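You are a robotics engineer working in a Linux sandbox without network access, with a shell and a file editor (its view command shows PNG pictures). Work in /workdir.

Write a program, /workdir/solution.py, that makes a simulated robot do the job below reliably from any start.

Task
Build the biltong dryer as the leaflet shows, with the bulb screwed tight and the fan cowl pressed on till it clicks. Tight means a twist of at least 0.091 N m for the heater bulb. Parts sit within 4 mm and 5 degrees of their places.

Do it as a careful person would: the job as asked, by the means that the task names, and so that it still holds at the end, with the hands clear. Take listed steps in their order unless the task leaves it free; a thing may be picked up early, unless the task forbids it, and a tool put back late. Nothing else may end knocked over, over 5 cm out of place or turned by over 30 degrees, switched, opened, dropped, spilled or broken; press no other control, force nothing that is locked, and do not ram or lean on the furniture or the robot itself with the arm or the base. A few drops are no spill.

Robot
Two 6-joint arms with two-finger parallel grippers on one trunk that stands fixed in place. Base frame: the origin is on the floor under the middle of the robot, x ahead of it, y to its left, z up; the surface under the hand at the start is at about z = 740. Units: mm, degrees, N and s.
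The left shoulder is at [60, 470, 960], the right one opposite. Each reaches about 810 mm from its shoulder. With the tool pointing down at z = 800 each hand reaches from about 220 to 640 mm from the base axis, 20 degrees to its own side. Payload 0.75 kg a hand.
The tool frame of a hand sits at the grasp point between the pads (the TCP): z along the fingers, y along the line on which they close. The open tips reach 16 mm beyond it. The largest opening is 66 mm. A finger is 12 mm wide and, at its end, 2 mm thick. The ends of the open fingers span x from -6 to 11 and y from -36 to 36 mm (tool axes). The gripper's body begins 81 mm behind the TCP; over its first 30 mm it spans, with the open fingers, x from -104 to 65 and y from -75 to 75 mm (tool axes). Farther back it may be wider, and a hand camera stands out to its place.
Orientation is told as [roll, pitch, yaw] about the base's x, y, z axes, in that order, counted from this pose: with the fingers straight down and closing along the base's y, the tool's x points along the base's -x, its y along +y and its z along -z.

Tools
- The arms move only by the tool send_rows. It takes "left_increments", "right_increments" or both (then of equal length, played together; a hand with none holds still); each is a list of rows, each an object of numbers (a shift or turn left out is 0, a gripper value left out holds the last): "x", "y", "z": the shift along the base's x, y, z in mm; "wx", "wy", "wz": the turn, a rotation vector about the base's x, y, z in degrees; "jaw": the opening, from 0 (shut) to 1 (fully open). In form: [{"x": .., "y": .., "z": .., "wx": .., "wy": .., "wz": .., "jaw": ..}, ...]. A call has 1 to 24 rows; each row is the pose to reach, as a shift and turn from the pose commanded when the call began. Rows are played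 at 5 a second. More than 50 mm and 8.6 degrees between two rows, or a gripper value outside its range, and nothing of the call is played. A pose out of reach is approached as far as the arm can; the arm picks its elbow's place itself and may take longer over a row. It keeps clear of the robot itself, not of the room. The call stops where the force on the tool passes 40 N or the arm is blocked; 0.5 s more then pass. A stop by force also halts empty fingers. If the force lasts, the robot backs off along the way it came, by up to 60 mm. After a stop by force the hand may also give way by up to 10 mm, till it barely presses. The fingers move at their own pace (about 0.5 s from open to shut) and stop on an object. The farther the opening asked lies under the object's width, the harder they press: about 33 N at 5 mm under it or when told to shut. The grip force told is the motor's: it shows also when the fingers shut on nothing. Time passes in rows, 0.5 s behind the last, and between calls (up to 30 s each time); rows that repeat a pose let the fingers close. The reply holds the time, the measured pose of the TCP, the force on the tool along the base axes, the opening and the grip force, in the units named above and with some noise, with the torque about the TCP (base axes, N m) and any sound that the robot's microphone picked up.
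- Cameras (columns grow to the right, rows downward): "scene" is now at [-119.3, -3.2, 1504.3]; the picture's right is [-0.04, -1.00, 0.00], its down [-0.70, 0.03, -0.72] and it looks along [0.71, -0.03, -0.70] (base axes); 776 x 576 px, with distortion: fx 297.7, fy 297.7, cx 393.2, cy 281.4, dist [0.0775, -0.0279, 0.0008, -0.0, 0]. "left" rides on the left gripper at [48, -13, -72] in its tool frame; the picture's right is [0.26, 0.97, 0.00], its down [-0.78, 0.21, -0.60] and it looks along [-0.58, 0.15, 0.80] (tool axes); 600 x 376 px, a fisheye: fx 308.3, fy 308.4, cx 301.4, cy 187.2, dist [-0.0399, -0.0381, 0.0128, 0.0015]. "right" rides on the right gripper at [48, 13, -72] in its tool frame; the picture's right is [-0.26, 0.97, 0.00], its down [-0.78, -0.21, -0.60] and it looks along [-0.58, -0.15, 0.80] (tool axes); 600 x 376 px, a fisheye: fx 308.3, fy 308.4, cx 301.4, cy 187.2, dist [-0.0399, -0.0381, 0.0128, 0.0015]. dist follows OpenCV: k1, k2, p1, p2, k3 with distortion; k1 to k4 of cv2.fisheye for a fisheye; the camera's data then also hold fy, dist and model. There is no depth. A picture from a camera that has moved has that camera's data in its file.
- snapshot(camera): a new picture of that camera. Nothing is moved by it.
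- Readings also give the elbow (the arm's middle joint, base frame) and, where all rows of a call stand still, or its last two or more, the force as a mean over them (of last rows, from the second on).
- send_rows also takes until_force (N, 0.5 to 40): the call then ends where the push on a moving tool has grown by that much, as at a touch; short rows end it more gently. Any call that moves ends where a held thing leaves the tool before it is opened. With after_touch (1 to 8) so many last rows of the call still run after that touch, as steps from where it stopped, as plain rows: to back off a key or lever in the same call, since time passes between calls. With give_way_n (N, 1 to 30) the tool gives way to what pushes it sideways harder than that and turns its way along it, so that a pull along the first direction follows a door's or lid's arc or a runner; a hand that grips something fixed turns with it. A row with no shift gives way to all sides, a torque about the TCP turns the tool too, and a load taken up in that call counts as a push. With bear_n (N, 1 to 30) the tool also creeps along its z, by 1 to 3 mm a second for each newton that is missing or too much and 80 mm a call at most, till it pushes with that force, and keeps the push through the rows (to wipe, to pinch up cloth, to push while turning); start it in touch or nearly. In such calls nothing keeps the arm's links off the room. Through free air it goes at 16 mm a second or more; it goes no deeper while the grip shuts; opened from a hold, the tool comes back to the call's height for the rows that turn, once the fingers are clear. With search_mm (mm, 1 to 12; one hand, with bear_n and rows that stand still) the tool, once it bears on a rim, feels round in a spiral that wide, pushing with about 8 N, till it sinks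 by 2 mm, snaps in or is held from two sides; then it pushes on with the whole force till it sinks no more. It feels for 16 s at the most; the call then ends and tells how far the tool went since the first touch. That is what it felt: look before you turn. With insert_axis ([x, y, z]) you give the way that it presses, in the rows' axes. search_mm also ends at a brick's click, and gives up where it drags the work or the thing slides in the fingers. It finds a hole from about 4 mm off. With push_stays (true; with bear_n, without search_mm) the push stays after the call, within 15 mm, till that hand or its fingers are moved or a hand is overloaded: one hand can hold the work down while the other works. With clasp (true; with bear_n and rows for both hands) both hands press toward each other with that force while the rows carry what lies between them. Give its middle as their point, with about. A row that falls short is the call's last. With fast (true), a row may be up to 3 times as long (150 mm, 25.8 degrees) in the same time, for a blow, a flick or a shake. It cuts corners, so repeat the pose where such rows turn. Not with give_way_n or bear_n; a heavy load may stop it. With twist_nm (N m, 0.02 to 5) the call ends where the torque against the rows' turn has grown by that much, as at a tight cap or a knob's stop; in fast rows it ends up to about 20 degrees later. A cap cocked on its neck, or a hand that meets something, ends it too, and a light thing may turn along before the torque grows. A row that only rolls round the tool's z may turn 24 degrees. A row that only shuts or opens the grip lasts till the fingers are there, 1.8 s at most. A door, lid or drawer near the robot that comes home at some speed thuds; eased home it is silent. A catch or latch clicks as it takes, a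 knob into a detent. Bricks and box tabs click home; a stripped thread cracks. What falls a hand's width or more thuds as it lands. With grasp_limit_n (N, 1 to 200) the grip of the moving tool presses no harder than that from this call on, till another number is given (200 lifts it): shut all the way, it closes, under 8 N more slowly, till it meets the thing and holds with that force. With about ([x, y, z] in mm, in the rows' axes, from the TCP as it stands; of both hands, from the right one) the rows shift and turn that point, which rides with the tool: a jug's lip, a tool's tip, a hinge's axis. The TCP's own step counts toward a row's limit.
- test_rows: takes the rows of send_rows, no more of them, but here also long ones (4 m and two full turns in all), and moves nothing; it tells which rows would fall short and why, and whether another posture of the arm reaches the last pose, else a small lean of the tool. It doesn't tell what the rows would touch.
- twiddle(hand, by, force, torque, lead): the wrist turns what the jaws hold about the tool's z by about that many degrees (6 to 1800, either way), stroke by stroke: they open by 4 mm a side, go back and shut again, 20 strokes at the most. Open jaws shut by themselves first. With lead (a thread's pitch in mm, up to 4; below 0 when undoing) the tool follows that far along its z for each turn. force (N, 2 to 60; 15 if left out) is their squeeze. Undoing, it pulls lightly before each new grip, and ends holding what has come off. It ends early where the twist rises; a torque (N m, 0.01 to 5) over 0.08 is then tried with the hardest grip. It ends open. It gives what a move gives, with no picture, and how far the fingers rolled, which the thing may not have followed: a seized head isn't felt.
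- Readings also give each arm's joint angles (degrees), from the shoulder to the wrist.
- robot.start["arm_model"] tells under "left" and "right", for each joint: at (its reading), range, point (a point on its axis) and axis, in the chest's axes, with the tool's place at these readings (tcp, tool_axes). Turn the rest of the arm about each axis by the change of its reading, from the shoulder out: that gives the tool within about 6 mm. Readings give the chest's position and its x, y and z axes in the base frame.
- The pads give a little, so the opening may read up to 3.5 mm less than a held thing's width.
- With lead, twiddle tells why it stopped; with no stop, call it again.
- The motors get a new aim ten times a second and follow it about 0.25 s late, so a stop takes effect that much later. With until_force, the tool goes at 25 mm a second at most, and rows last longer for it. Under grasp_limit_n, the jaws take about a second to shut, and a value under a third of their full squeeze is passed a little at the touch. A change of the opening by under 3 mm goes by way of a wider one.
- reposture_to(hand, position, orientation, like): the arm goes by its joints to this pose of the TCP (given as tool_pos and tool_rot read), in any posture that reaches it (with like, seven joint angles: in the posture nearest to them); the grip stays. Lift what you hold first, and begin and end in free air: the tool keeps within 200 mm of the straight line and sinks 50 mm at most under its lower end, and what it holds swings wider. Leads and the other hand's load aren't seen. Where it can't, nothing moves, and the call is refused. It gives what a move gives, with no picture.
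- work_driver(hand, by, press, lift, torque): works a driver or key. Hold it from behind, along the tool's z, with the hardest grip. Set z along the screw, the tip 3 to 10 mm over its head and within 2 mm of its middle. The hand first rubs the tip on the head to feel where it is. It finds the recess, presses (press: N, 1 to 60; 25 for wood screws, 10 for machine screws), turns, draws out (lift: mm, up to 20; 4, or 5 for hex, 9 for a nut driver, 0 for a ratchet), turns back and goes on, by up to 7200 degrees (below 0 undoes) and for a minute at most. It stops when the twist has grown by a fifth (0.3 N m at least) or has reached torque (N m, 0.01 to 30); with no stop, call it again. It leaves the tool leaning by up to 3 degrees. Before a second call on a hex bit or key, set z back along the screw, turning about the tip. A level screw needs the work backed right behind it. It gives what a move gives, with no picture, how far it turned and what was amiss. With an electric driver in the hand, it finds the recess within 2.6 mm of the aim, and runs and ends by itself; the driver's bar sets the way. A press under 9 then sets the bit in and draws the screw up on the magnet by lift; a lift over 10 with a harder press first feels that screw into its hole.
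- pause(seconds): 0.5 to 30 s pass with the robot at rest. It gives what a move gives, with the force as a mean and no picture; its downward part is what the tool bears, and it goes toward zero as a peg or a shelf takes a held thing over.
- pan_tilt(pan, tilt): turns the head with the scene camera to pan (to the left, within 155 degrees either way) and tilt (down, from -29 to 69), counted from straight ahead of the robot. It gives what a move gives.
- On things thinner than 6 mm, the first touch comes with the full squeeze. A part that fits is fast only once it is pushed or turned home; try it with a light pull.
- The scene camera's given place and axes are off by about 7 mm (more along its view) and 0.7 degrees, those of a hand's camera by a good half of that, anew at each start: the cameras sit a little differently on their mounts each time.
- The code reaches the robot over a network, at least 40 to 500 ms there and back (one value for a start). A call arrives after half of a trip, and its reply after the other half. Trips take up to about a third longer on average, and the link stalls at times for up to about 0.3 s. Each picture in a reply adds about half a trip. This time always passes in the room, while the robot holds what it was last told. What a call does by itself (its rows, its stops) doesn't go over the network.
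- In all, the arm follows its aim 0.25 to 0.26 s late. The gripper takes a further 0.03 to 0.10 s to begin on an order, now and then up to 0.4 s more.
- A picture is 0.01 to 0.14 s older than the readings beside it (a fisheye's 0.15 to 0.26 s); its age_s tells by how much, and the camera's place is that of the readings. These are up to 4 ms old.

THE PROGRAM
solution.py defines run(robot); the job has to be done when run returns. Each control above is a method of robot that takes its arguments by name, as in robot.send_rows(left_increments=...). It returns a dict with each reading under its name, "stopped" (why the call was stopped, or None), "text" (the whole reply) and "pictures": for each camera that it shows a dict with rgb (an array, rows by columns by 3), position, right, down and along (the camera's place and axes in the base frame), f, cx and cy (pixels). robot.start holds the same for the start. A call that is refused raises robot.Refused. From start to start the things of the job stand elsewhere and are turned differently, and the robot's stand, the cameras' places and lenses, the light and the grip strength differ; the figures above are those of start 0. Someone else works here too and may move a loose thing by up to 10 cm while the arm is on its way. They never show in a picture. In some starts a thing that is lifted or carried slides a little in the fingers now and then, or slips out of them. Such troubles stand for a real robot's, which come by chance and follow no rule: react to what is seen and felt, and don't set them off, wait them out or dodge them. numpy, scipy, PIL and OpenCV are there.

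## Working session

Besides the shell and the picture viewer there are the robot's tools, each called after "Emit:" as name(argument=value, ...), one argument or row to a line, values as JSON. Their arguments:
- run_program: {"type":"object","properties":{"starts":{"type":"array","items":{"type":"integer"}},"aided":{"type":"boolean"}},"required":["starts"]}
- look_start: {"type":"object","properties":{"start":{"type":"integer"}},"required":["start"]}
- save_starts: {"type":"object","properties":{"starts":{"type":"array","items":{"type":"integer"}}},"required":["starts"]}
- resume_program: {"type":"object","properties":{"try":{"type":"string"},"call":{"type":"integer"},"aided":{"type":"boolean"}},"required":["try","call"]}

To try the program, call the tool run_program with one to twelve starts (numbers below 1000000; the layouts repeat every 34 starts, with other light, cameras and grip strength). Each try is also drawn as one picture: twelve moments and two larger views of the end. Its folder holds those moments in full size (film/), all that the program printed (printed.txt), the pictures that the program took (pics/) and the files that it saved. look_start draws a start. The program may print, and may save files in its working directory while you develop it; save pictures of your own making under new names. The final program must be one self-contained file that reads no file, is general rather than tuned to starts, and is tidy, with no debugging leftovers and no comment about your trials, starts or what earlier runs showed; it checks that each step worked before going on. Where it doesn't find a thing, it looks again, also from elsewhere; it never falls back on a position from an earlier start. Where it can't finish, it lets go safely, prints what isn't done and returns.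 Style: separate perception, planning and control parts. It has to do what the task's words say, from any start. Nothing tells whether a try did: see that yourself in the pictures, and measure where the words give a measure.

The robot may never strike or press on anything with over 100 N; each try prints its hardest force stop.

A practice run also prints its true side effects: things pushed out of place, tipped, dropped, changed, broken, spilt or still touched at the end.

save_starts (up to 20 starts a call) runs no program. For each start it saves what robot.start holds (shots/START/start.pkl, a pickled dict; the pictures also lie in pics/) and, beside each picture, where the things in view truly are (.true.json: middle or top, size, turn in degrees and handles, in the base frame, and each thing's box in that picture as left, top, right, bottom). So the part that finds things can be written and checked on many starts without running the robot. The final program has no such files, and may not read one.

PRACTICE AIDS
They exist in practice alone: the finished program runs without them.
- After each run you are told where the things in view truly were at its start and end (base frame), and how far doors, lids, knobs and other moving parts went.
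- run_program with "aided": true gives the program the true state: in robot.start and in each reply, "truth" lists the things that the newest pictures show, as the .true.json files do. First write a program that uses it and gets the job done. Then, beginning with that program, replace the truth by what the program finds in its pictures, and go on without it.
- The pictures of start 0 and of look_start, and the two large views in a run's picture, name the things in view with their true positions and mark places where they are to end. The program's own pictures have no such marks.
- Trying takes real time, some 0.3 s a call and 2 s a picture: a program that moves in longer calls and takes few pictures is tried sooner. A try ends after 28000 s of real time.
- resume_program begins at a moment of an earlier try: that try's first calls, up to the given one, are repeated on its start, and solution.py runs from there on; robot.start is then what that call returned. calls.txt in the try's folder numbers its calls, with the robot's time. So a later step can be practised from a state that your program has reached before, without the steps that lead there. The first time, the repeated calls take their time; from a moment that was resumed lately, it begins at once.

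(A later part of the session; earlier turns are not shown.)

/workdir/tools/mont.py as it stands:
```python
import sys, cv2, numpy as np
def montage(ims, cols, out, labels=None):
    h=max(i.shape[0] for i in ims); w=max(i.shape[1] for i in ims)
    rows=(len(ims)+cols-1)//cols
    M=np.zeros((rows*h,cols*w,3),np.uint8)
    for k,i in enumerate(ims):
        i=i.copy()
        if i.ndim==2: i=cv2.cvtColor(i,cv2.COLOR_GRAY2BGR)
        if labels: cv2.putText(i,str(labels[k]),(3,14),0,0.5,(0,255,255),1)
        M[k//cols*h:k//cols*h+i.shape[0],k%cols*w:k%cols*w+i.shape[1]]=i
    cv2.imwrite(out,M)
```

View /workdir/runs/003_start0/film.png

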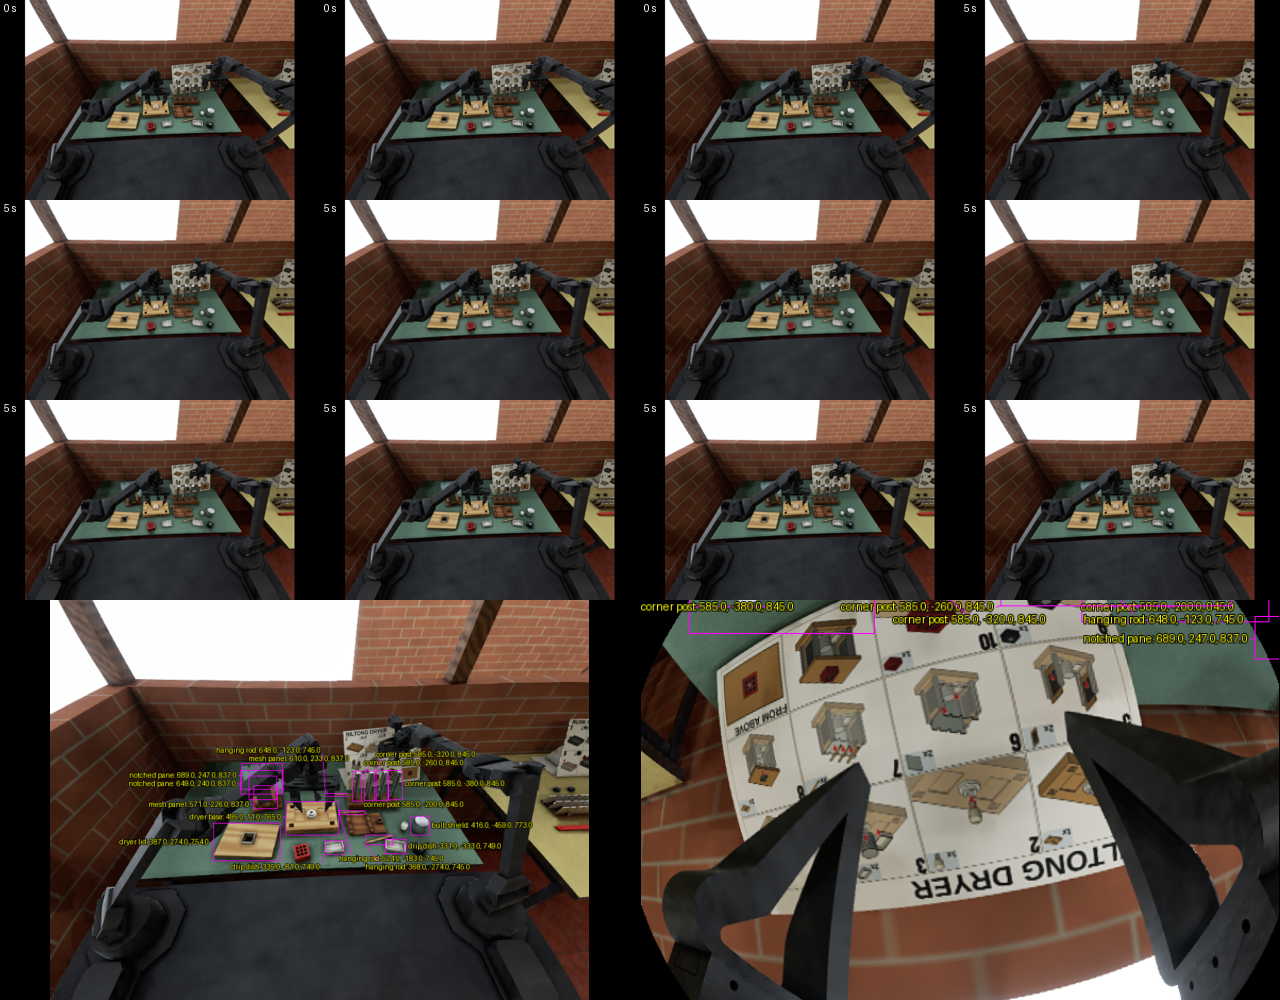

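```bash
cd /workdir; grep -E "^GO|right_tool|right_ft_force|stop|short" runs/003_start0/printed.txt | cut -c1-200; cat > tools/basic.py <<'E'
import numpy as np, os, sys, time, pickle
from scipy.spatial.transform import Rotation as Rot
R0=np.diag([-1.,1,-1])
def rot(rpy): return Rot.from_euler('xyz',rpy,degrees=True).as_matrix()@R0
KNOWN=('clock','left_','right_','chest','head pan','right joints','left joints')
def extra(rep): return [l for l in rep['text'].split('\n') if not l.startswith(KNOWN)]
class Arm:
    def __init__(s,robot,h):
        s.r=robot; s.h=h; s.p=np.array(robot.start[h+'_tool_pos']); s.R=rot(robot.start[h+'_tool_rot'])
    def go(s,p,rpy,jaw=None,step=40,hold=0,**kw):
        p=np.array(p,float); R=rot(rpy); d=p-s.p; w=Rot.from_matrix(R@s.R.T).as_rotvec(degrees=True)
        n=int(max(1,np.ceil(np.linalg.norm(d)/step),np.ceil(np.linalg.norm(w)/8)))
        rows=[]
        for i in range(1,n+1+hold):
            a=min(1,i/n); row=dict(zip(['x','y','z','wx','wy','wz'],map(float,np.r_[d*a,w*a])))
            if jaw is not None: row['jaw']=jaw
            rows.append(row)
        t=time.time()
        rep=s.r.send_rows(**{s.h+'_increments':rows},**kw); s.p=p; s.R=R
        h=s.h
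        print('GO',h,p,rpy,'t%.1f'%(time.time()-t),rep['clock'],'err',np.round(np.array(rep[h+'_tool_pos'])-p,1),rep[h+'_tool_rot'],'F',rep[h+'_ft_force'],rep['stopped'],extra(rep))
        return rep
    def snap(s):
        t=time.time(); r=s.r.snapshot(camera=s.h); print('snap %.1f'%(time.time()-t)); return r
E
cat > solution.py <<'E'
import sys; sys.path.insert(0,'/workdir/tools')
from basic import *
def run(robot):
    r=Arm(robot,'right'); l=Arm(robot,'left')
    l.go([350,350,1050],[0,0,0])
    r.go([560,-200,1060],[0,-50,0],jaw=1)
    for z,x,pit in ((1030,650,-65),(990,650,-45),(1000,640,-20)):
        for y in (-60,-150,-240,-310):
            r.go([x,y,z],[0,pit,0]); r.snap()
E
```

```text
dict_keys(['stopped', 'text', 'clock', 'left_tool_pos', 'left_tool_rot', 'left_ft_force', 'left_ft_torque', 'left_finger_gap', 'left_grasp_force', 'left_joint angles', 'left_elbow', 'right_tool_pos', 
GO right [ 600. -280. 1050.] [0, -25, 0] 1.6669340133666992 []
right_tool_pos: [595.0, -280.7, 1045.2]
right_tool_rot: [-0.3, -24.2, 0.1]
right_ft_force: [-19.0, -8.1, -7.3]
dict_keys(['stopped', 'text', 'clock', 'left_tool_pos', 'left_tool_rot', 'left_ft_force', 'left_ft_torque', 'left_finger_gap', 'left_grasp_force', 'left_joint angles', 'left_elbow', 'right_tool_pos', 
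GO right [ 640. -220. 1010.] [0, -35, 10] 1.0764985084533691 []
right_tool_pos: [637.7, -221.7, 1003.7]
right_tool_rot: [0.2, -34.2, 9.6]
right_ft_force: [-20.6, -10.2, -4.7]
GO right [ 640. -330. 1010.] [0, -35, 10] 1.209259271621704 []
right_tool_pos: [640.7, -331.6, 989.2]
right_tool_rot: [0.1, -33.0, 10.0]
right_ft_force: [22.2, 5.6, 2.4]
1.8724794387817383 taken dict_keys(['stopped', 'text', 'taken', 'truth', 'pictures'])
right_tool_pos: [640.4, -332.2, 988.6]
right_tool_rot: [0.2, -33.0, 10.0]
right_ft_force: [21.5, 6.0, 2.8]
head pan, tilt: [-2.2, 44.4] dict_keys(['stopped', 'text', 'clock', 'left_tool_pos', 'left_tool_rot', 'left_ft_force', 'left_mean force', 'left_ft_torque', 'left_finger_gap', 'left_grasp_force', 'left
0.9932675361633301 right hand would fall short: row 1 (row 1: the arm is stretched; short by 211.0 mm and 0.0 degrees; no clear posture reaches the last pose from here) dict_keys(['stopped', 'text', '
```

Emit:
run_program(
  starts=[25],
)

```text
start 25: the program ran to its end; ended at 29 s after 26 calls; force stops 0; side effects: none; picture: runs/004_start25/film.png
truly, at the start (base frame, mm): dryer base middle [399.0, 130.0, 765.0], turned -87.0 degrees; corner post middle [485.0, -50.0, 845.0], turned -90.0 degrees; corner post middle [485.0, -110.0, 845.0], turned -90.0 degrees; corner post middle [485.0, -170.0, 845.0], turned -90.0 degrees; corner post middle [485.0, -230.0, 845.0], turned -90.0 degrees; notched pane middle [528.0, 436.0, 837.0], turned -114.0 degrees; mesh panel middle [455.0, 469.0, 837.0], turned -114.0 degrees; notched pane middle [565.0, 420.0, 837.0], turned -114.0 degrees; mesh panel middle [492.0, 453.0, 837.0], turned -114.0 degrees; hanging rod middle [584.0, -179.0, 745.0], turned -63.0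 degrees; hanging rod middle [538.0, 117.0, 745.0], turned 110.0 degrees; hanging rod middle [209.0, -15.0, 745.0], turned -97.0 degrees; bulb shield middle [391.0, -332.0, 773.0], turned -137.0 degrees; drip dish middle [240.0, 257.0, 749.0], turned -113.0 degrees; drip dish middle [223.0, -145.0, 749.0], turned 90.0 degrees; dryer lid middle [269.0, 443.0, 754.0], turned -82.0 degrees
truly, at the end (base frame, mm): dryer base middle [399.0, 130.0, 765.0], turned -87.0 degrees; corner post middle [485.0, -50.0, 845.0], turned -90.0 degrees; corner post middle [485.0, -110.0, 845.0], turned -90.0 degrees; corner post middle [485.0, -170.0, 845.0], turned -90.0 degrees; corner post middle [485.0, -230.0, 845.0], turned -90.0 degrees; notched pane middle [528.0, 436.0, 837.0], turned -114.0 degrees; mesh panel middle [455.0, 469.0, 837.0], turned -114.0 degrees; notched pane middle [565.0, 420.0, 837.0], turned -114.0 degrees; mesh panel middle [492.0, 453.0, 837.0], turned -114.0 degrees; hanging rod middle [584.0, -179.0, 745.0], turned -63.0 degrees; hanging rod middle [538.0, 117.0, 745.0], turned 110.0 degrees; hanging rod middle [209.0, -15.0, 745.0], turned -97.0 degrees; bulb shield middle [391.0, -332.0, 773.0], turned -137.0 degrees; drip dish middle [240.0, 257.0, 749.0], turned -113.0 degrees; drip dish middle [223.0, -145.0, 749.0], turned 90.0 degrees; dryer lid middle [269.0, 443.0, 754.0], turned -82.0 degrees
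GO left [ 350.  350. 1050.] [0, 0, 0] t2.5 2.1 err [ 2.1 -3.1  0.7] [0.0, 1.0, -0.2] F [13.5, -5.4, 5.9] None []
GO right [ 560. -200. 1060.] [0, -50, 0] t2.2 4.3 err [-2.8 -0.1 -1.9] [0.2, -49.4, 0.6] F [-11.5, -9.3, -3.2] None []
GO right [ 650.  -60. 1030.] [0, -65, 0] t2.4 6.5 err [ 0.9 -1.1 -5.2] [-0.1, -64.8, 0.7] F [-14.7, -15.6, -0.4] None []
snap 3.5
GO right [ 650. -150. 1030.] [0, -65, 0] t1.9 8.3 err [  2.4   3.4 -28.9] [-2.8, -63.2, 2.9] F [16.9, 15.6, -1.3] None []
snap 2.1
GO right [ 650. -240. 1030.] [0, -65, 0] t1.6 10.2 err [  3.1   3.4 -24. ] [-1.8, -63.3, 2.0] F [17.4, 10.2, -2.8] None []
snap 2.1
GO right [ 650. -310. 1030.] [0, -65, 0] t1.8 11.9 err [  3.2   2.9 -20.2] [-1.2, -63.3, 1.4] F [15.6, 6.4, -3.4] None []
snap 2.9
GO right [650. -60. 990.] [0, -45, 0] t2.5 14.7 err [  1.6 -32.1   2.6] [0.2, -47.8, 0.2] F [-10.1, -9.7, 0.1] None ['right hand out of reach, approached as far as the arm can: row 7 (row 7: the arm is stretched; short by 32.0 mm and 3.0 degrees)']
snap 1.8
GO right [ 650. -150.  990.] [0, -45, 0] t1.9 16.7 err [ -1.  -29.3 -27.1] [-1.6, -45.0, 1.4] F [21.9, 14.7, 0.2] None []
snap 2.0
GO right [ 650. -240.  990.] [0, -45, 0] t2.3 18.5 err [  0.4 -29.5 -19.6] [-0.8, -45.5, 0.8] F [19.1, 9.8, -2.2] None []
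snap 1.8
GO right [ 650. -310.  990.] [0, -45, 0] t1.7 20.2 err [  0.8 -29.9 -16.5] [-0.3, -45.4, 0.6] F [18.1, 5.8, -1.9] None []
snap 2.0
GO right [ 640.  -60. 1000.] [0, -20, 0] t2.0 22.6 err [   3.2 -111.5   -4.9] [-0.1, -29.9, 0.2] F [-9.5, -5.2, -0.4] None ['right hand out of reach, approached as far as the arm can: row 5 (row 5: the arm is stretched; short by 7.0 mm and 1.0 degrees)']
snap 2.6
GO right [ 640. -150. 1000.] [0, -20, 0] t1.6 24.6 err [   1.8 -108.4  -26. ] [-0.7, -28.0, 0.5] F [24.5, 10.4, 2.3] None []
snap 2.1
GO right [ 640. -240. 1000.] [0, -20, 0] t1.3 26.5 err [   3.3 -108.   -20.2] [0.1, -28.3, 0.2] F [22.8, 6.9, 2.1] None []
snap 1.6
GO right [ 640. -310. 1000.] [0, -20, 0] t1.5 28.1 err [   3.6 -107.4  -19.3] [0.5, -28.2, 0.0] F [22.3, 3.2, 1.9] None []
snap 2.8
```

```bash
cd /workdir; python3 -c "
import sys,glob; sys.path.insert(0,'tools')
from mont import *
fs=sorted(glob.glob('runs/004_start25/pics/0*_right.png'))[1:]
montage([cv2.imread(f)[::-1,::-1] for f in fs],3,'view/a.png',[f[-13:] for f in fs])
"
```

```text
(no output)
```

View /workdir/view/a.png

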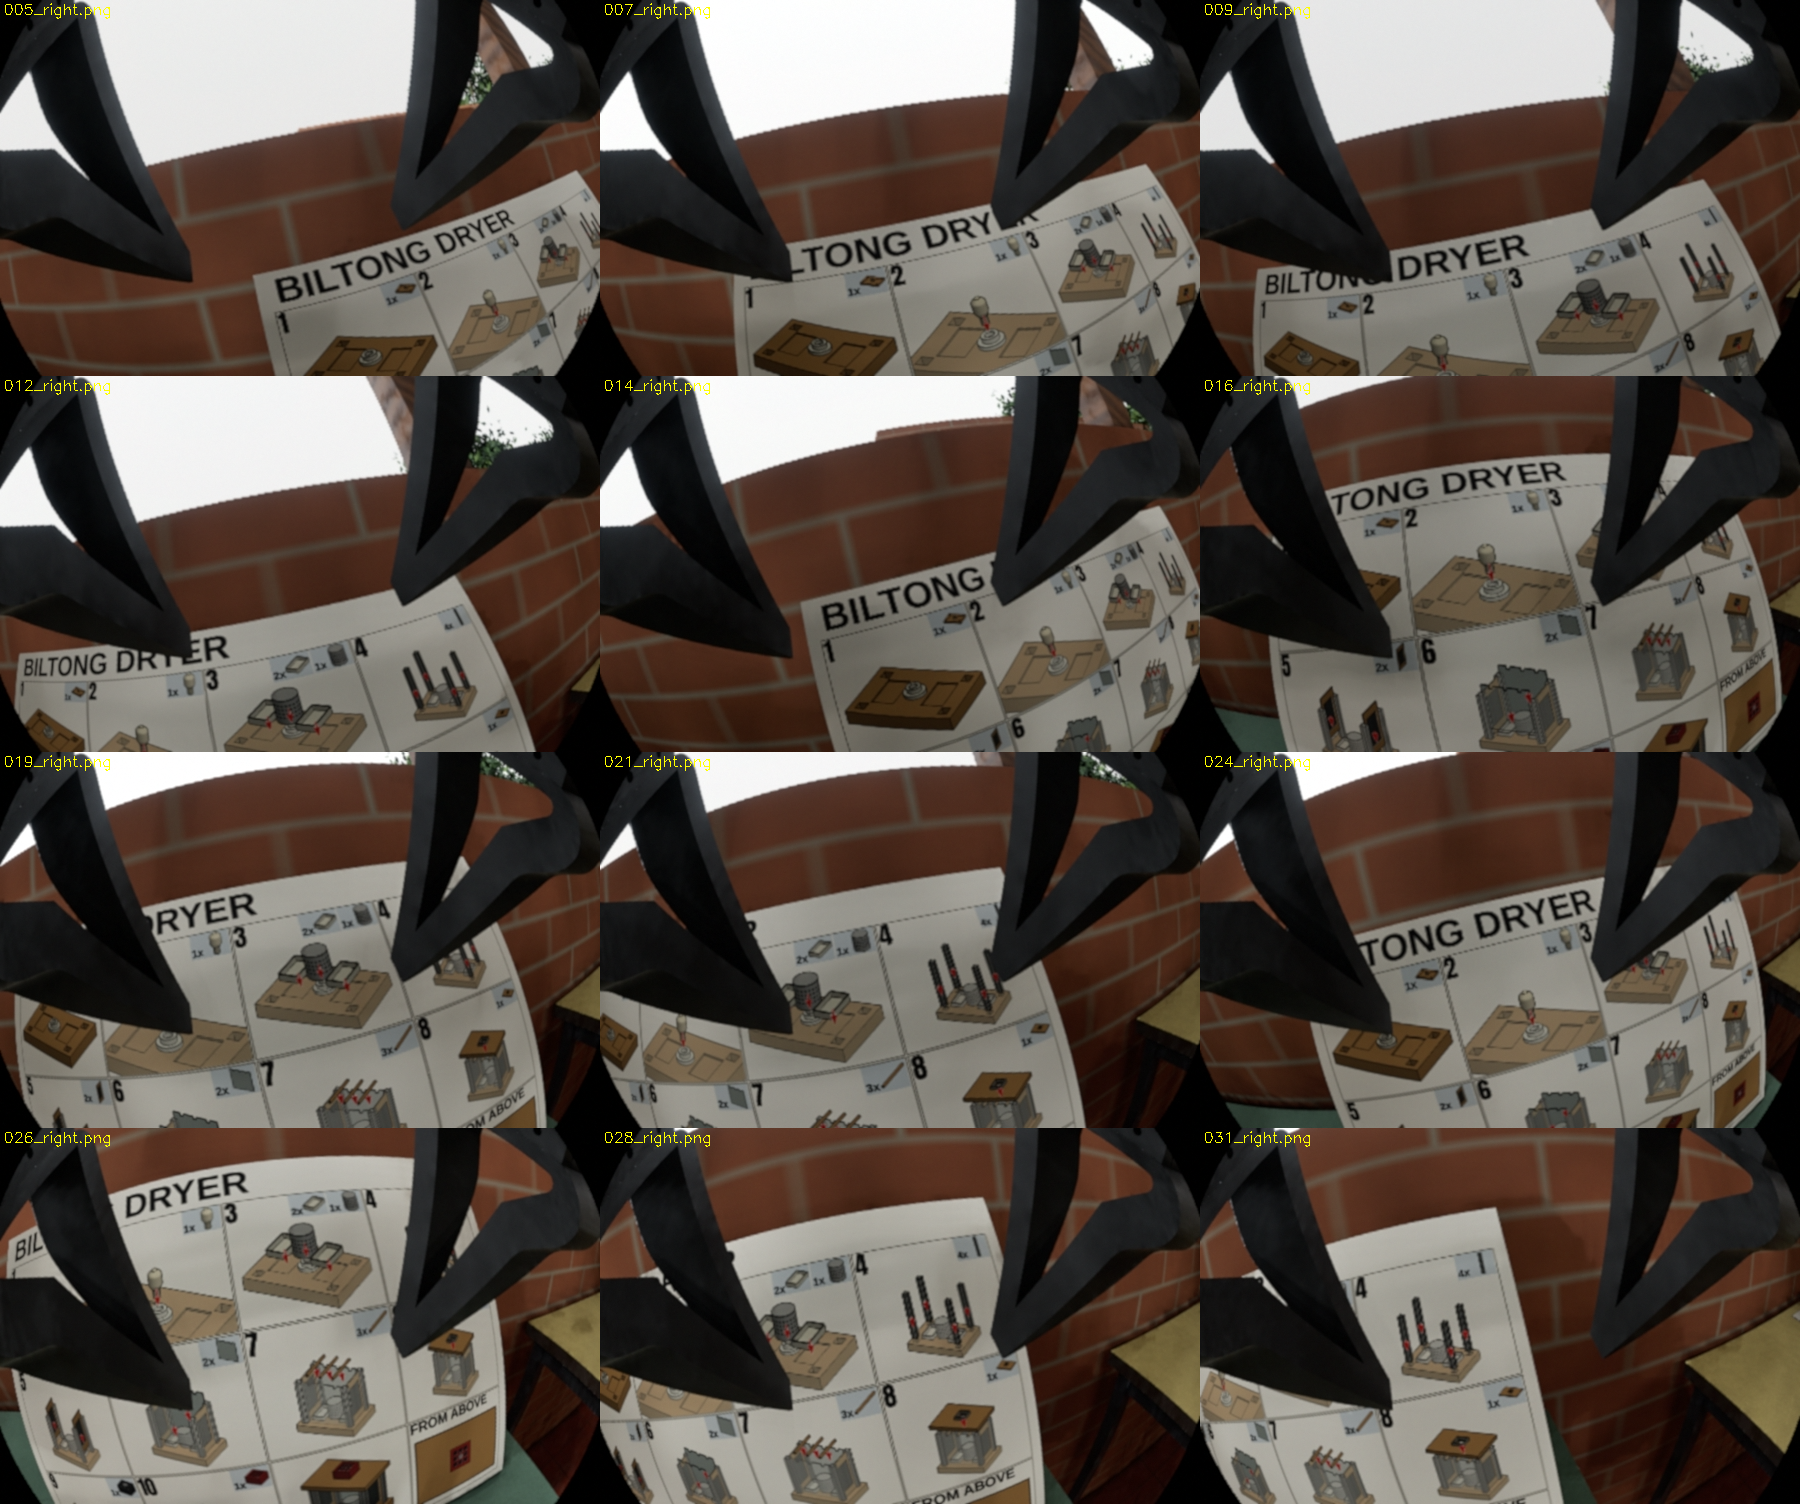

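```bash
cd /workdir; python3 -c "
import pickle, numpy as np
np.set_printoptions(precision=2,suppress=True,linewidth=150)
for s in range(6):
    d=pickle.load(open(f'shots/{s}/start.pkl','rb'))
    for h in ('left','right'):
        m=d['arm_model'][h]; P=np.array(m['point']); 
        u=P[3]-P[1]; f=P[5]-P[3]
        print(s,h,P[1],'L',np.array([np.linalg.norm(u),np.linalg.norm(f),np.linalg.norm(np.array(m['tcp'])-P[5])]),'ua',round(np.degrees(np.arctan2(np.hypot(*u[:2]),u[2]))-m['at'][1],2),'fa',round(np.degrees(np.arctan2(np.hypot(*f[:2]),f[2]))-m['at'][1]-m['at'][3],2), d[h+'_tool_pos'],d[h+'_tool_rot'],d['chest position'])
    for c,p in d['pictures'].items(): print('   ',c,p['position'],p['f'],p['fy'],p['cx'],p['cy'],list(p['dist']),p['rgb'].shape)
"

```

```text
0 left [ 60. 470.   0.] L [305.88 299.97 199.72] ua 11.22 fa 0.0 [289.9, -8.4, 1043.8] [0.8, 0.4, -0.1] [0.0, 0.1, 959.9]
0 right [  60. -470.    0.] L [305.89 299.92 199.81] ua 11.24 fa 0.0 [413.1, -367.4, 1046.1] [-0.3, 0.5, 0.1] [0.0, 0.1, 959.9]
    scene [-119.3   -3.2 1504.3] 297.7 297.7 393.2 281.4 [np.float64(0.0775), np.float64(-0.0279), np.float64(0.0008), np.float64(-0.0), np.float64(0.0)] (576, 776, 3)
    right [ 364.9 -353.5 1119.2] 308.3 308.4 301.4 187.2 [np.float64(-0.0399), np.float64(-0.0381), np.float64(0.0128), np.float64(0.0015)] (376, 600, 3)
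    left [ 241.4  -21.7 1116.1] 308.3 308.4 301.4 187.2 [np.float64(-0.0399), np.float64(-0.0381), np.float64(0.0128), np.float64(0.0015)] (376, 600, 3)
1 left [ 60. 470.   0.] L [305.87 299.95 199.71] ua 11.23 fa 0.01 [301.3, 186.9, 1088.8] [0.5, 0.4, -0.1] [0.2, -0.1, 960.1]
1 right [  60. -470.    0.] L [305.89 300.03 199.72] ua 11.23 fa 0.01 [343.4, -84.9, 979.0] [-0.5, 0.5, 0.1] [0.2, -0.1, 960.1]
    scene [-126.1   11.7 1495.1] 337.0 337.0 393.2 281.4 [np.float64(0.0775), np.float64(-0.0279), np.float64(0.0008), np.float64(-0.0), np.float64(0.0)] (576, 776, 3)
    right [ 295.5  -72.4 1052. ] 308.3 308.4 301.4 187.2 [np.float64(-0.0399), np.float64(-0.0381), np.float64(0.0128), np.float64(0.0015)] (376, 600, 3)
    left [ 253.7  173.1 1161.3] 308.3 308.4 301.4 187.2 [np.float64(-0.0399), np.float64(-0.0381), np.float64(0.0128), np.float64(0.0015)] (376, 600, 3)
2 left [ 60. 470.   0.] L [305.88 300.05 199.71] ua 11.22 fa -0.0 [381.0, 255.0, 1010.9] [0.3, 0.6, 0.0] [0.0, 0.1, 960.2]
2 right [  60. -470.    0.] L [305.82 299.99 199.81] ua 11.23 fa -0.01 [336.7, -108.0, 979.8] [-0.5, 0.5, 0.2] [0.0, 0.1, 960.2]
    scene [-124.1   11.  1497.9] 304.9 304.9 393.2 281.4 [np.float64(0.0775), np.float64(-0.0279), np.float64(0.0008), np.float64(-0.0), np.float64(0.0)] (576, 776, 3)
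    right [ 289.4  -93.9 1052.8] 308.3 308.4 301.4 187.2 [np.float64(-0.0399), np.float64(-0.0381), np.float64(0.0128), np.float64(0.0015)] (376, 600, 3)
    left [ 332.9  242.7 1083. ] 308.3 308.4 301.4 187.2 [np.float64(-0.0399), np.float64(-0.0381), np.float64(0.0128), np.float64(0.0015)] (376, 600, 3)
3 left [ 60. 470.   0.] L [305.83 299.97 199.72] ua 11.23 fa -0.01 [351.0, 48.1, 1022.5] [0.7, 0.5, -0.1] [-0.1, -0.1, 960.0]
3 right [  60. -470.    0.] L [305.88 300.08 199.81] ua 11.22 fa -0.0 [371.2, -192.7, 1023.3] [-0.5, 0.5, 0.1] [-0.1, -0.1, 960.0]
    scene [-135.5   -0.3 1483.2] 297.9 297.9 393.2 281.4 [np.float64(0.0775), np.float64(-0.0279), np.float64(0.0008), np.float64(-0.0), np.float64(0.0)] (576, 776, 3)
    right [ 323.7 -180.2 1095. ] 308.3 308.4 301.4 187.2 [np.float64(-0.0399), np.float64(-0.0381), np.float64(0.0128), np.float64(0.0015)] (376, 600, 3)
    left [ 303.4   33.8 1094.9] 308.3 308.4 301.4 187.2 [np.float64(-0.0399), np.float64(-0.0381), np.float64(0.0128), np.float64(0.0015)] (376, 600, 3)
4 left [ 60. 470.   0.] L [305.85 299.98 199.72] ua 11.24 fa 0.01 [289.3, 18.9, 1040.7] [0.7, 0.4, 0.0] [0.1, 0.0, 960.0]
4 right [  60. -470.    0.] L [305.83 299.92 199.81] ua 11.23 fa -0.02 [368.5, -377.7, 1037.7] [-0.2, 0.5, 0.1] [0.1, 0.0, 960.0]
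    scene [-119.9   -9.2 1504.1] 379.1 379.1 393.2 281.4 [np.float64(0.0775), np.float64(-0.0279), np.float64(0.0008), np.float64(-0.0), np.float64(0.0)] (576, 776, 3)
    right [ 320.2 -365.6 1111. ] 308.3 308.4 301.4 187.2 [np.float64(-0.0399), np.float64(-0.0381), np.float64(0.0128), np.float64(0.0015)] (376, 600, 3)
    left [ 241.9    4.6 1112.9] 308.3 308.4 301.4 187.2 [np.float64(-0.0399), np.float64(-0.0381), np.float64(0.0128), np.float64(0.0015)] (376, 600, 3)
5 left [ 60. 470.   0.] L [305.86 299.94 199.72] ua 11.24 fa 0.01 [324.3, 142.1, 1028.4] [0.5, 0.6, 0.0] [-0.1, -0.2, 959.9]
5 right [  60. -470.    0.] L [305.82 300.1  199.82] ua 11.22 fa -0.0 [270.8, -104.8, 1079.5] [-0.6, 0.3, 0.0] [-0.1, -0.2, 959.9]
    scene [-126.8   -0.3 1493.1] 305.0 305.0 393.2 281.4 [np.float64(0.0775), np.float64(-0.0279), np.float64(0.0008), np.float64(-0.0), np.float64(0.0)] (576, 776, 3)
    right [ 222.1  -90.9 1152.4] 308.3 308.4 301.4 187.2 [np.float64(-0.0399), np.float64(-0.0381), np.float64(0.0128), np.float64(0.0015)] (376, 600, 3)
    left [ 276.   128.5 1100.8] 308.3 308.4 301.4 187.2 [np.float64(-0.0399), np.float64(-0.0381), np.float64(0.0128), np.float64(0.0015)] (376, 600, 3)
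```

```bash
cd /workdir; cat > tools/kin.py <<'E'
import numpy as np, os, sys, time, pickle
from scipy.spatial.transform import Rotation as Rot
np.set_printoptions(precision=2,suppress=True,linewidth=170)
R0=np.diag([-1.,1,-1])
def rot(rpy): return Rot.from_euler('xyz',rpy,degrees=True).as_matrix()@R0
def rpy(R): return Rot.from_matrix(R@R0).as_euler('xyz',degrees=True)
def Rx(a): a=np.radians(a); c,s=np.cos(a),np.sin(a); return np.array([[1,0,0],[0,c,-s],[0,s,c]])
def Ry(a): a=np.radians(a); c,s=np.cos(a),np.sin(a); return np.array([[c,0,s],[0,1,0],[-s,0,c]])
def Rz(a): a=np.radians(a); c,s=np.cos(a),np.sin(a); return np.array([[c,-s,0],[s,c,0],[0,0,1]])
def pose(R,p): T=np.eye(4); T[:3,:3]=R; T[:3,3]=p; return T
inv=np.linalg.inv
SG={'left':-1,'right':1}
SH={'left':np.array([60,470,960.]),'right':np.array([60,-470,960.])}
L1,L2,L3,A0=305.86,300.0,199.76,11.23
LO=np.array([-175,-104,2,-175,-105,-175.]); HI=np.array([175,70,178,175,126,175.])
def fk(h,q):
    s=SG[h]; A=Rz(s*q[0]); e=SH[h]+A@Ry(q[1]+A0)@[0,0,L1]; B=A@Ry(q[1]+q[2]); w=e+B[:,2]*L2
    R=B@Rz(s*q[3])@Ry(q[4])@Rz(s*q[5]); return pose(R,w+R[:,2]*L3)
def ik(h,T,margin=0):
    s=SG[h]; w=T[:3,3]-T[:3,2]*L3-SH[h]; az=np.degrees(np.arctan2(w[1],w[0])); r=np.hypot(w[0],w[1]); d=np.linalg.norm(w)
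    c=(d*d-L1*L1-L2*L2)/(2*L1*L2)
    if abs(c)>1: return None
    el=np.degrees(np.arccos(c)); a=np.degrees(np.arctan2(r,w[2])-np.arctan2(L2*np.sin(np.radians(el)),L1+L2*c))
    q2=a-A0; q3=el+A0
    M=(Rz(az)@Ry(q2+q3)).T@T[:3,:3]
    q5=np.degrees(np.arccos(np.clip(M[2,2],-1,1))); q4=np.degrees(np.arctan2(M[1,2],M[0,2])); q6=np.degrees(np.arctan2(M[2,1],-M[2,0]))
    q=np.array([s*az,q2,q3,s*q4,q5,s*q6])
    if np.any(q<LO+margin) or np.any(q>HI-margin): return None
    return q
def jac(h,q):
    T=fk(h,q); J=np.zeros((6,6))
    for i in range(6):
        d=np.zeros(6); d[i]=1e-3; U=fk(h,q+d)
        J[:3,i]=(U[:3,3]-T[:3,3])/1e-3; J[3:,i]=Rot.from_matrix(U[:3,:3]@T[:3,:3].T).as_rotvec(degrees=True)/1e-3
    return J
def readq(rep,h): return np.array(rep[h+'_joint angles'])[[0,1,3,4,5,6]]
def readT(rep,h): return pose(rot(rep[h+'_tool_rot']),rep[h+'_tool_pos'])
def camT(p):
    R=np.array([p['right'],p['down'],p['along']]).T; u,_,v=np.linalg.svd(R); return pose(u@v,p['position'])
KNOWN=('clock','left_','right_','chest','head pan','right joints','left joints')
def extra(rep): return [l for l in rep['text'].split('\n') if not l.startswith(KNOWN)]
LOG=[]
_f=None
def log(*a):
    global _f
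    if _f is None: _f=open('log.txt','a')
    print(*a,file=_f,flush=True)
def dump(): pickle.dump(LOG,open('log.pkl','wb'))
class Arm:
    def __init__(s,robot,h):
        s.r=robot; s.h=h; s.rep=robot.start; s.T=readT(robot.start,h); s.jaw=1
        if h in robot.start['pictures']: s.cam=inv(s.T)@camT(robot.start['pictures'][h])
    def note(s,rep,tag,t):
        h=s.h; s.rep=rep; q=ik(h,s.T)
        LOG.append(dict(tag=tag,h=h,cmd=s.T.copy(),rep={k:v for k,v in rep.items() if k!='pictures'}))
        log(tag,h,'t%.1f'%(time.time()-t),rep['clock'],s.T[:3,3],'err',np.array(rep[h+'_tool_pos'])-s.T[:3,3],'dq',None if q is None else readq(rep,h)-q,'F',rep[h+'_ft_force'],'gap',rep[h+'_finger_gap'],rep['stopped'],extra(rep))
        return rep
    def home(s,T):
        t=time.time(); rep=s.r.reposture_to(hand=s.h,position=[float(v) for v in T[:3,3]],orientation=[float(v) for v in rpy(T[:3,:3])]); s.T=T.copy(); return s.note(rep,'home',t)
    def play(s,Ts,jaw=None,tag='play',**kw):
        for k in range(0,len(Ts),24):
            rows=[]
            for T in Ts[k:k+24]:
                row=dict(zip(['x','y','z','wx','wy','wz'],map(float,np.r_[T[:3,3]-s.T[:3,3],Rot.from_matrix(T[:3,:3]@s.T[:3,:3].T).as_rotvec(degrees=True)])))
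                if jaw is not None: row['jaw']=float(jaw)
                rows.append(row)
            t=time.time(); rep=s.r.send_rows(**{s.h+'_increments':rows},**kw); s.T=T.copy(); s.note(rep,tag,t)
        return rep
    def line(s,T,step=40,A=None):
        A=s.T if A is None else A
        d=T[:3,3]-A[:3,3]; w=Rot.from_matrix(T[:3,:3]@A[:3,:3].T).as_rotvec(degrees=True)
        n=int(max(1,np.ceil(np.linalg.norm(d)/step),np.ceil(np.linalg.norm(w)/8)))
        return [pose(Rot.from_rotvec(w*i/n,degrees=True).as_matrix()@A[:3,:3],A[:3,3]+d*i/n) for i in range(1,n+1)]
    def go(s,T,jaw=None,step=40,hold=0,**kw): return s.play(s.line(T,step)+[T]*hold,jaw,**kw)
    def snap(s,tag=''):
        t=time.time(); r=s.r.snapshot(camera=s.h); p=r['pictures'][s.h]
        LOG.append(dict(tag='snap',name=tag,h=s.h,pic=p,rep={k:v for k,v in s.rep.items() if k!='pictures'},truth=r.get('truth')))
        log('snap %.1f'%(time.time()-t),tag); return p
    def view(s,target,dist,az,elev,aim=-10):
        """camera looks at target heading az, elev below the horizon"""
        ray=s.cam[:3,:3]@Rx(-aim)@[0,0,1]
        v=R0@ray; e0=np.degrees(np.arctan2(-v[2],v[0]))
        R=Rz(az)@Ry(elev-e0)@R0
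        return pose(R,np.array(target)-R@ray*dist-R@s.cam[:3,3])
E
cat > solution.py <<'E'
import sys; sys.path.insert(0,'/workdir/tools')
from kin import *
def run(robot):
    t0=time.time()
    l=Arm(robot,'left')
    T0=pose(rot([0,0,-30]),[430,250,1010])
    l.home(T0)
    q0=ik('left',T0)
    def qs(*ds): return [fk('left',q0+np.array(d)) for d in ds]
    one=np.array([1,1,-1,1,1,1.])
    l.play(qs(-2*one,-4*one))
    for a in (-2,0,0.3,0.6,0.7,0.8,0.5,0,-0.5,-1,-1.5,-2,-2.5,-2.6,-2.7,0):
        l.play(qs(a*one),tag='a%.1f'%a)
    l.note(robot.pause(seconds=1),'pause',time.time())
    l.note(robot.pause(seconds=3),'pause',time.time())
    l.note(robot.pause(seconds=10),'pause',time.time())
    for sg in (1,-1):
        l.play(qs(*[sg*one*(-1)**k*3*(1-k/12) for k in range(13)]),tag='dither')
        l.play(qs(*[sg*one*(-1)**(k//2)*2*(1-k/22) for k in range(23)]),tag='dither2')
    dump()
    print(t0,time.time())
E
```

```text
(no output)
```

Emit:
run_program(
  starts=[0,6,7],
  aided=true,
)

```text
start 0: the program crashed; ended at 31 s after 22 calls; force stops 0; side effects: none; picture: runs/005_start0/film.png
truly, at the start (base frame, mm): dryer base middle [495.0, 11.0, 765.0], turned -88.0 degrees; corner post middle [585.0, -200.0, 845.0], turned -90.0 degrees; corner post middle [585.0, -260.0, 845.0], turned -90.0 degrees; corner post middle [585.0, -320.0, 845.0], turned -90.0 degrees; corner post middle [585.0, -380.0, 845.0], turned -90.0 degrees; notched pane middle [649.0, 240.0, 837.0], turned -80.0 degrees; mesh panel middle [571.0, 226.0, 837.0], turned -80.0 degrees; notched pane middle [689.0, 247.0, 837.0], turned -80.0 degrees; mesh panel middle [610.0, 233.0, 837.0], turned -80.0 degrees; hanging rod middle [648.0, -123.0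, 745.0], turned 85.0 degrees; hanging rod middle [524.0, -183.0, 745.0], turned 92.0 degrees; hanging rod middle [368.0, -274.0, 745.0], turned 105.0 degrees; bulb shield middle [416.0, -459.0, 773.0], turned -170.0 degrees; drip dish middle [335.0, -81.0, 749.0], turned -174.0 degrees; drip dish middle [331.0, -333.0, 749.0], turned -14.0 degrees; dryer lid middle [387.0, 274.0, 754.0], turned -95.0 degrees
truly, at the end (base frame, mm): dryer base middle [495.0, 11.0, 765.0], turned -88.0 degrees; corner post middle [585.0, -200.0, 845.0], turned -90.0 degrees; corner post middle [585.0, -260.0, 845.0], turned -90.0 degrees; corner post middle [585.0, -320.0, 845.0], turned -90.0 degrees; corner post middle [585.0, -380.0, 845.0], turned -90.0 degrees; notched pane middle [649.0, 240.0, 837.0], turned -80.0 degrees; mesh panel middle [571.0, 226.0, 837.0], turned -80.0 degrees; notched pane middle [689.0, 247.0, 837.0], turned -80.0 degrees; mesh panel middle [610.0, 233.0, 837.0], turned -80.0 degrees; hanging rod middle [648.0, -123.0, 745.0], turned 85.0 degrees; hanging rod middle [524.0, -183.0, 745.0], turned 92.0 degrees; hanging rod middle [368.0, -274.0, 745.0], turned 105.0 degrees; bulb shield middle [416.0, -459.0, 773.0], turned -170.0 degrees; drip dish middle [335.0, -81.0, 749.0], turned -174.0 degrees; drip dish middle [331.0, -333.0, 749.0], turned -14.0 degrees; dryer lid middle [387.0, 274.0, 754.0], turned -95.0 degrees
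Traceback (most recent call last):
  File "solution.py", line 18, in run
    l.play(qs(*[sg*one*(-1)**k*3*(1-k/12) for k in range(13)]),tag='dither')
    ~~~~~~^^^^^^^^^^^^^^^^^^^^^^^^^^^^^^^^^^^^^^^^^^^^^^^^^^^^^^^^^^^^^^^^^^
  File "/workdir/tools/kin.py", line 67, in play
    t=time.time(); rep=s.r.send_rows(**{s.h+'_increments':rows},**kw); s.T=T.copy(); s.note(rep,tag,t)
                       ~~~~~~~~~~~~~^^^^^^^^^^^^^^^^^^^^^^^^^^^^^^^^^
Refused: row 2 steps farther than a row can; nothing moved

start 6: the program crashed; ended at 41 s after 22 calls; force stops 0; side effects: none; picture: runs/005_start6/film.png
truly, at the start (base frame, mm): dryer base middle [433.0, 130.0, 765.0], turned -89.0 degrees; corner post middle [564.0, -95.0, 845.0], turned -78.0 degrees; corner post middle [577.0, -154.0, 845.0], turned -78.0 degrees; corner post middle [590.0, -213.0, 845.0], turned -78.0 degrees; corner post middle [602.0, -271.0, 845.0], turned -78.0 degrees; notched pane middle [528.0, 417.0, 837.0], turned -83.0 degrees; mesh panel middle [448.0, 407.0, 837.0], turned -83.0 degrees; notched pane middle [567.0, 422.0, 837.0], turned -83.0 degrees; mesh panel middle [488.0, 412.0, 837.0], turned -83.0 degrees; hanging rod middle [306.0, -278.0, 745.0], turned 69.0 degrees; hanging rod middle [256.0, -73.0, 763.0], turned 125.0 degrees; hanging rod middle [596.0, 137.0, 745.0], turned -157.0 degrees; bulb shield middle [507.0, -434.0, 773.0], turned 170.0 degrees; drip dish middle [252.0, -85.0, 749.0], turned -12.0 degrees; drip dish middle [292.0, -195.0, 749.0], turned 0.0 degrees; dryer lid middle [321.0, 422.0, 754.0], turned -87.0 degrees
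truly, at the end (base frame, mm): dryer base middle [433.0, 130.0, 765.0], turned -89.0 degrees; corner post middle [564.0, -95.0, 845.0], turned -78.0 degrees; corner post middle [577.0, -154.0, 845.0], turned -78.0 degrees; corner post middle [590.0, -213.0, 845.0], turned -78.0 degrees; corner post middle [602.0, -271.0, 845.0], turned -78.0 degrees; notched pane middle [528.0, 417.0, 837.0], turned -83.0 degrees; mesh panel middle [448.0, 407.0, 837.0], turned -83.0 degrees; notched pane middle [567.0, 422.0, 837.0], turned -83.0 degrees; mesh panel middle [488.0, 412.0, 837.0], turned -83.0 degrees; hanging rod middle [306.0, -278.0, 745.0], turned 69.0 degrees; hanging rod middle [256.0, -73.0, 763.0], turned 125.0 degrees; hanging rod middle [596.0, 137.0, 745.0], turned -157.0 degrees; bulb shield middle [507.0, -434.0, 773.0], turned 170.0 degrees; drip dish middle [252.0, -85.0, 749.0], turned -12.0 degrees; drip dish middle [292.0, -195.0, 749.0], turned 0.0 degrees; dryer lid middle [321.0, 422.0, 754.0], turned -87.0 degrees
Traceback (most recent call last):
  File "solution.py", line 18, in run
    l.play(qs(*[sg*one*(-1)**k*3*(1-k/12) for k in range(13)]),tag='dither')
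    ~~~~~~^^^^^^^^^^^^^^^^^^^^^^^^^^^^^^^^^^^^^^^^^^^^^^^^^^^^^^^^^^^^^^^^^^
  File "/workdir/tools/kin.py", line 67, in play
    t=time.time(); rep=s.r.send_rows(**{s.h+'_increments':rows},**kw); s.T=T.copy(); s.note(rep,tag,t)
                       ~~~~~~~~~~~~~^^^^^^^^^^^^^^^^^^^^^^^^^^^^^^^^^
Refused: row 2 steps farther than a row can; nothing moved

start 7: the program crashed; ended at 36 s after 22 calls; force stops 0; side effects: none; picture: runs/005_start7/film.png
truly, at the start (base frame, mm): dryer base middle [470.0, 150.0, 765.0], turned -90.0 degrees; corner post middle [618.0, -44.0, 845.0], turned -79.0 degrees; corner post middle [629.0, -103.0, 845.0], turned -79.0 degrees; corner post middle [640.0, -162.0, 845.0], turned -79.0 degrees; corner post middle [652.0, -221.0, 845.0], turned -79.0 degrees; notched pane middle [562.0, 480.0, 837.0], turned -89.0 degrees; mesh panel middle [482.0, 479.0, 837.0], turned -89.0 degrees; notched pane middle [602.0, 480.0, 837.0], turned -89.0 degrees; mesh panel middle [522.0, 479.0, 837.0], turned -89.0 degrees; hanging rod middle [649.0, 76.0, 745.0], turned -32.0 degrees; hanging rod middle [381.0, -79.0, 752.0], turned 155.0 degrees; hanging rod middle [364.0, -345.0, 745.0], turned -148.0 degrees; bulb shield middle [556.0, -353.0, 773.0], turned -28.0 degrees; drip dish middle [319.0, 24.0, 749.0], turned -63.0 degrees; drip dish middle [319.0, -209.0, 749.0], turned -47.0 degrees; dryer lid middle [350.0, 428.0, 754.0], turned -88.0 degrees
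truly, at the end (base frame, mm): dryer base middle [470.0, 150.0, 765.0], turned -90.0 degrees; corner post middle [618.0, -44.0, 845.0], turned -79.0 degrees; corner post middle [629.0, -103.0, 845.0], turned -79.0 degrees; corner post middle [640.0, -162.0, 845.0], turned -79.0 degrees; corner post middle [652.0, -221.0, 845.0], turned -79.0 degrees; notched pane middle [562.0, 480.0, 837.0], turned -89.0 degrees; mesh panel middle [482.0, 479.0, 837.0], turned -89.0 degrees; notched pane middle [602.0, 480.0, 837.0], turned -89.0 degrees; mesh panel middle [522.0, 479.0, 837.0], turned -89.0 degrees; hanging rod middle [649.0, 76.0, 745.0], turned -32.0 degrees; hanging rod middle [381.0, -79.0, 752.0], turned 155.0 degrees; hanging rod middle [364.0, -345.0, 745.0], turned -148.0 degrees; bulb shield middle [556.0, -353.0, 773.0], turned -28.0 degrees; drip dish middle [319.0, 24.0, 749.0], turned -63.0 degrees; drip dish middle [319.0, -209.0, 749.0], turned -47.0 degrees; dryer lid middle [350.0, 428.0, 754.0], turned -88.0 degrees
Traceback (most recent call last):
  File "solution.py", line 18, in run
    l.play(qs(*[sg*one*(-1)**k*3*(1-k/12) for k in range(13)]),tag='dither')
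    ~~~~~~^^^^^^^^^^^^^^^^^^^^^^^^^^^^^^^^^^^^^^^^^^^^^^^^^^^^^^^^^^^^^^^^^^
  File "/workdir/tools/kin.py", line 67, in play
    t=time.time(); rep=s.r.send_rows(**{s.h+'_increments':rows},**kw); s.T=T.copy(); s.note(rep,tag,t)
                       ~~~~~~~~~~~~~^^^^^^^^^^^^^^^^^^^^^^^^^^^^^^^^^
Refused: row 2 steps farther than a row can; nothing moved
```

```bash
cd /workdir; stat -c '%w %y %n' runs/005*/log.txt runs/005*/film.png; cut -d' ' -f1,3- runs/005_start0/log.txt | sed 's/\[[^]]*\] err/err/; s/gap.*//' ; for s in 6 7; do sed -n '3p;7p;17p;21p' runs/005_start$s/log.txt | sed 's/\[[^]]*\] err/err/; s/gap.*//'; done
```

```text
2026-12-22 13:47:20.117500803 +0000 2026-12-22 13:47:50.392572448 +0000 runs/005_start0/log.txt
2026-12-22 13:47:17.825738519 +0000 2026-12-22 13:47:56.723980791 +0000 runs/005_start6/log.txt
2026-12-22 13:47:19.793973992 +0000 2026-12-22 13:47:56.204484142 +0000 runs/005_start7/log.txt
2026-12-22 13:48:01.307015914 +0000 1970-01-01 00:00:00.000000000 +0000 runs/005_start0/film.png
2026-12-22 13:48:08.483016176 +0000 1970-01-01 00:00:00.000000000 +0000 runs/005_start6/film.png
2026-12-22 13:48:07.455016138 +0000 1970-01-01 00:00:00.000000000 +0000 runs/005_start7/film.png
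home t1.4 2.0 err [  1.3  -1.9 -17.5] dq [ 0.16  2.54 -0.28  0.    0.24  0.06] F [18.1, -11.5, 3.6] 
play t0.7 3.0 err [  0.77  -1.56 -17.67] dq [ 0.06  2.54 -0.18  0.1   0.44  0.06] F [17.9, -9.1, 4.5] 
a-2.0 t0.8 3.8 err [ 0.02  3.77 -6.87] dq [-0.24  0.34  0.82 -0.3  -0.36 -0.24] F [-14.9, 8.8, -7.0] 
a0.0 t0.8 4.5 err [-2.2  3.6 -5.9] dq [-0.14 -0.16  1.42 -0.2  -0.66 -0.34] F [-15.7, 9.7, -7.2] 
a0.3 t1.0 5.3 err [-2.45  3.03 -6.11] dq [-0.14  0.04  1.22 -0.1  -0.36 -0.24] F [-15.5, 10.7, -7.0] 
a0.6 t2.0 6.1 err [-2.47  3.56 -5.63] dq [-0.04 -0.26  1.42 -0.4  -0.56 -0.24] F [-11.2, 7.2, -3.1] 
a0.7 t0.8 6.9 err [-1.8   3.16 -6.9 ] dq [-0.14  0.14  1.12 -0.2  -0.26 -0.34] F [-16.3, 10.8, -7.6] 
a0.8 t0.9 7.7 err [-1.54  3.47 -6.57] dq [-0.14  0.14  1.12 -0.3  -0.26 -0.44] F [-13.6, 9.6, -6.2] 
a0.5 t0.8 8.5 err [-2.83  0.45 -7.16] dq [ 0.16  0.44  0.72 -0.    0.04 -0.14] F [-5.9, 3.2, -1.2] 
a0.0 t1.2 9.3 err [-1.8 -0.3 -8.3] dq [-0.04  0.94  0.22  0.3   0.34 -0.24] F [1.0, -1.9, 0.7] 
a-0.5 t0.9 10.0 err [ -0.1   -1.37 -11.55] dq [ 0.06  1.44  0.22  0.2  -0.06 -0.04] F [12.1, -8.1, 5.5] 
a-1.0 t0.8 10.8 err [ -0.13  -1.67 -14.62] dq [0.16 1.84 0.02 0.2  0.14 0.16] F [14.9, -10.6, 5.0] 
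a-1.5 t1.7 11.6 err [  0.71  -2.49 -16.39] dq [ 0.16  2.34 -0.28  0.1   0.34  0.26] F [17.6, -10.2, 4.1] 
a-2.0 t0.8 12.4 err [  0.42  -3.03 -17.97] dq [ 0.16  2.54 -0.18  0.4   0.34  0.36] F [18.6, -11.0, 4.8] 
a-2.5 t1.0 13.2 err [  0.2   -2.29 -16.56] dq [ 0.26  2.34 -0.28 -0.    0.54  0.06] F [18.2, -10.5, 4.1] 
a-2.6 t0.9 14.0 err [  0.32  -2.22 -16.7 ] dq [ 0.26  2.34 -0.18  0.    0.34  0.06] F [17.5, -9.6, 4.4] 
a-2.7 t0.9 14.8 err [  0.15  -2.45 -16.83] dq [ 0.26  2.44 -0.18  0.1   0.44  0.06] F [17.7, -11.2, 4.1] 
a0.0 t0.9 15.5 err [-1.6  5.3 -4.9] dq [-0.24 -0.26  1.32 -0.5  -0.26 -0.24] F [-15.1, 9.6, -6.5] 
pause t0.0 17.1 err [-1.8  4.2 -4. ] dq [-0.14 -0.16  1.02 -0.5  -0.16 -0.14] F [-12.4, 8.8, -4.2] 
pause t0.0 20.7 err [-1.5  3.8 -3.7] dq [-0.14 -0.16  0.92 -0.5  -0.16 -0.14] F [-9.2, 6.7, -2.8] 
pause t0.0 31.2 err [-1.1  3.1 -3.9] dq [-0.04  0.04  0.72 -0.5  -0.06 -0.04] F [-4.6, 2.9, -0.8] 
a-2.0 left t1.0 4.4 err [-0.18  3.27 -5.57] dq [-0.24  0.34  0.52 -0.3   0.04 -0.44] F [-12.2, 7.2, -5.4] 
a0.7 left t1.5 9.3 err [-1.7   1.66 -6.  ] dq [-0.14  0.34  0.72  0.   -0.06 -0.14] F [-13.2, 8.3, -5.5] 
a-2.7 left t1.2 21.7 err [ -0.15  -2.05 -15.73] dq [0.06 2.04 0.12 0.4  0.14 0.26] F [14.9, -8.4, 4.1] 
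pause left t0.0 40.0 err [-1.2  1.6 -4.5] dq [ 0.06  0.34  0.42 -0.3   0.14 -0.14] F [-4.5, 1.5, -0.7] 
a-2.0 left t0.8 3.9 err [-0.98  0.47 -6.77] dq [-0.04  0.44  0.62  0.   -0.26 -0.14] F [-11.0, 7.2, -5.3] 
a0.7 left t1.3 8.0 err [-0.6   2.06 -5.3 ] dq [-0.14  0.34  0.52 -0.2   0.04 -0.04] F [-14.7, 8.9, -5.8] 
a-2.7 left t1.1 18.1 err [ -0.35  -1.95 -18.13] dq [0.16 2.34 0.12 0.2  0.34 0.06] F [16.5, -9.4, 2.9] 
pause left t0.0 35.5 err [ 0.5  2.1 -4.6] dq [-0.14  0.34  0.42 -0.3  -0.16 -0.04] F [-5.4, 3.5, -1.5] 
```

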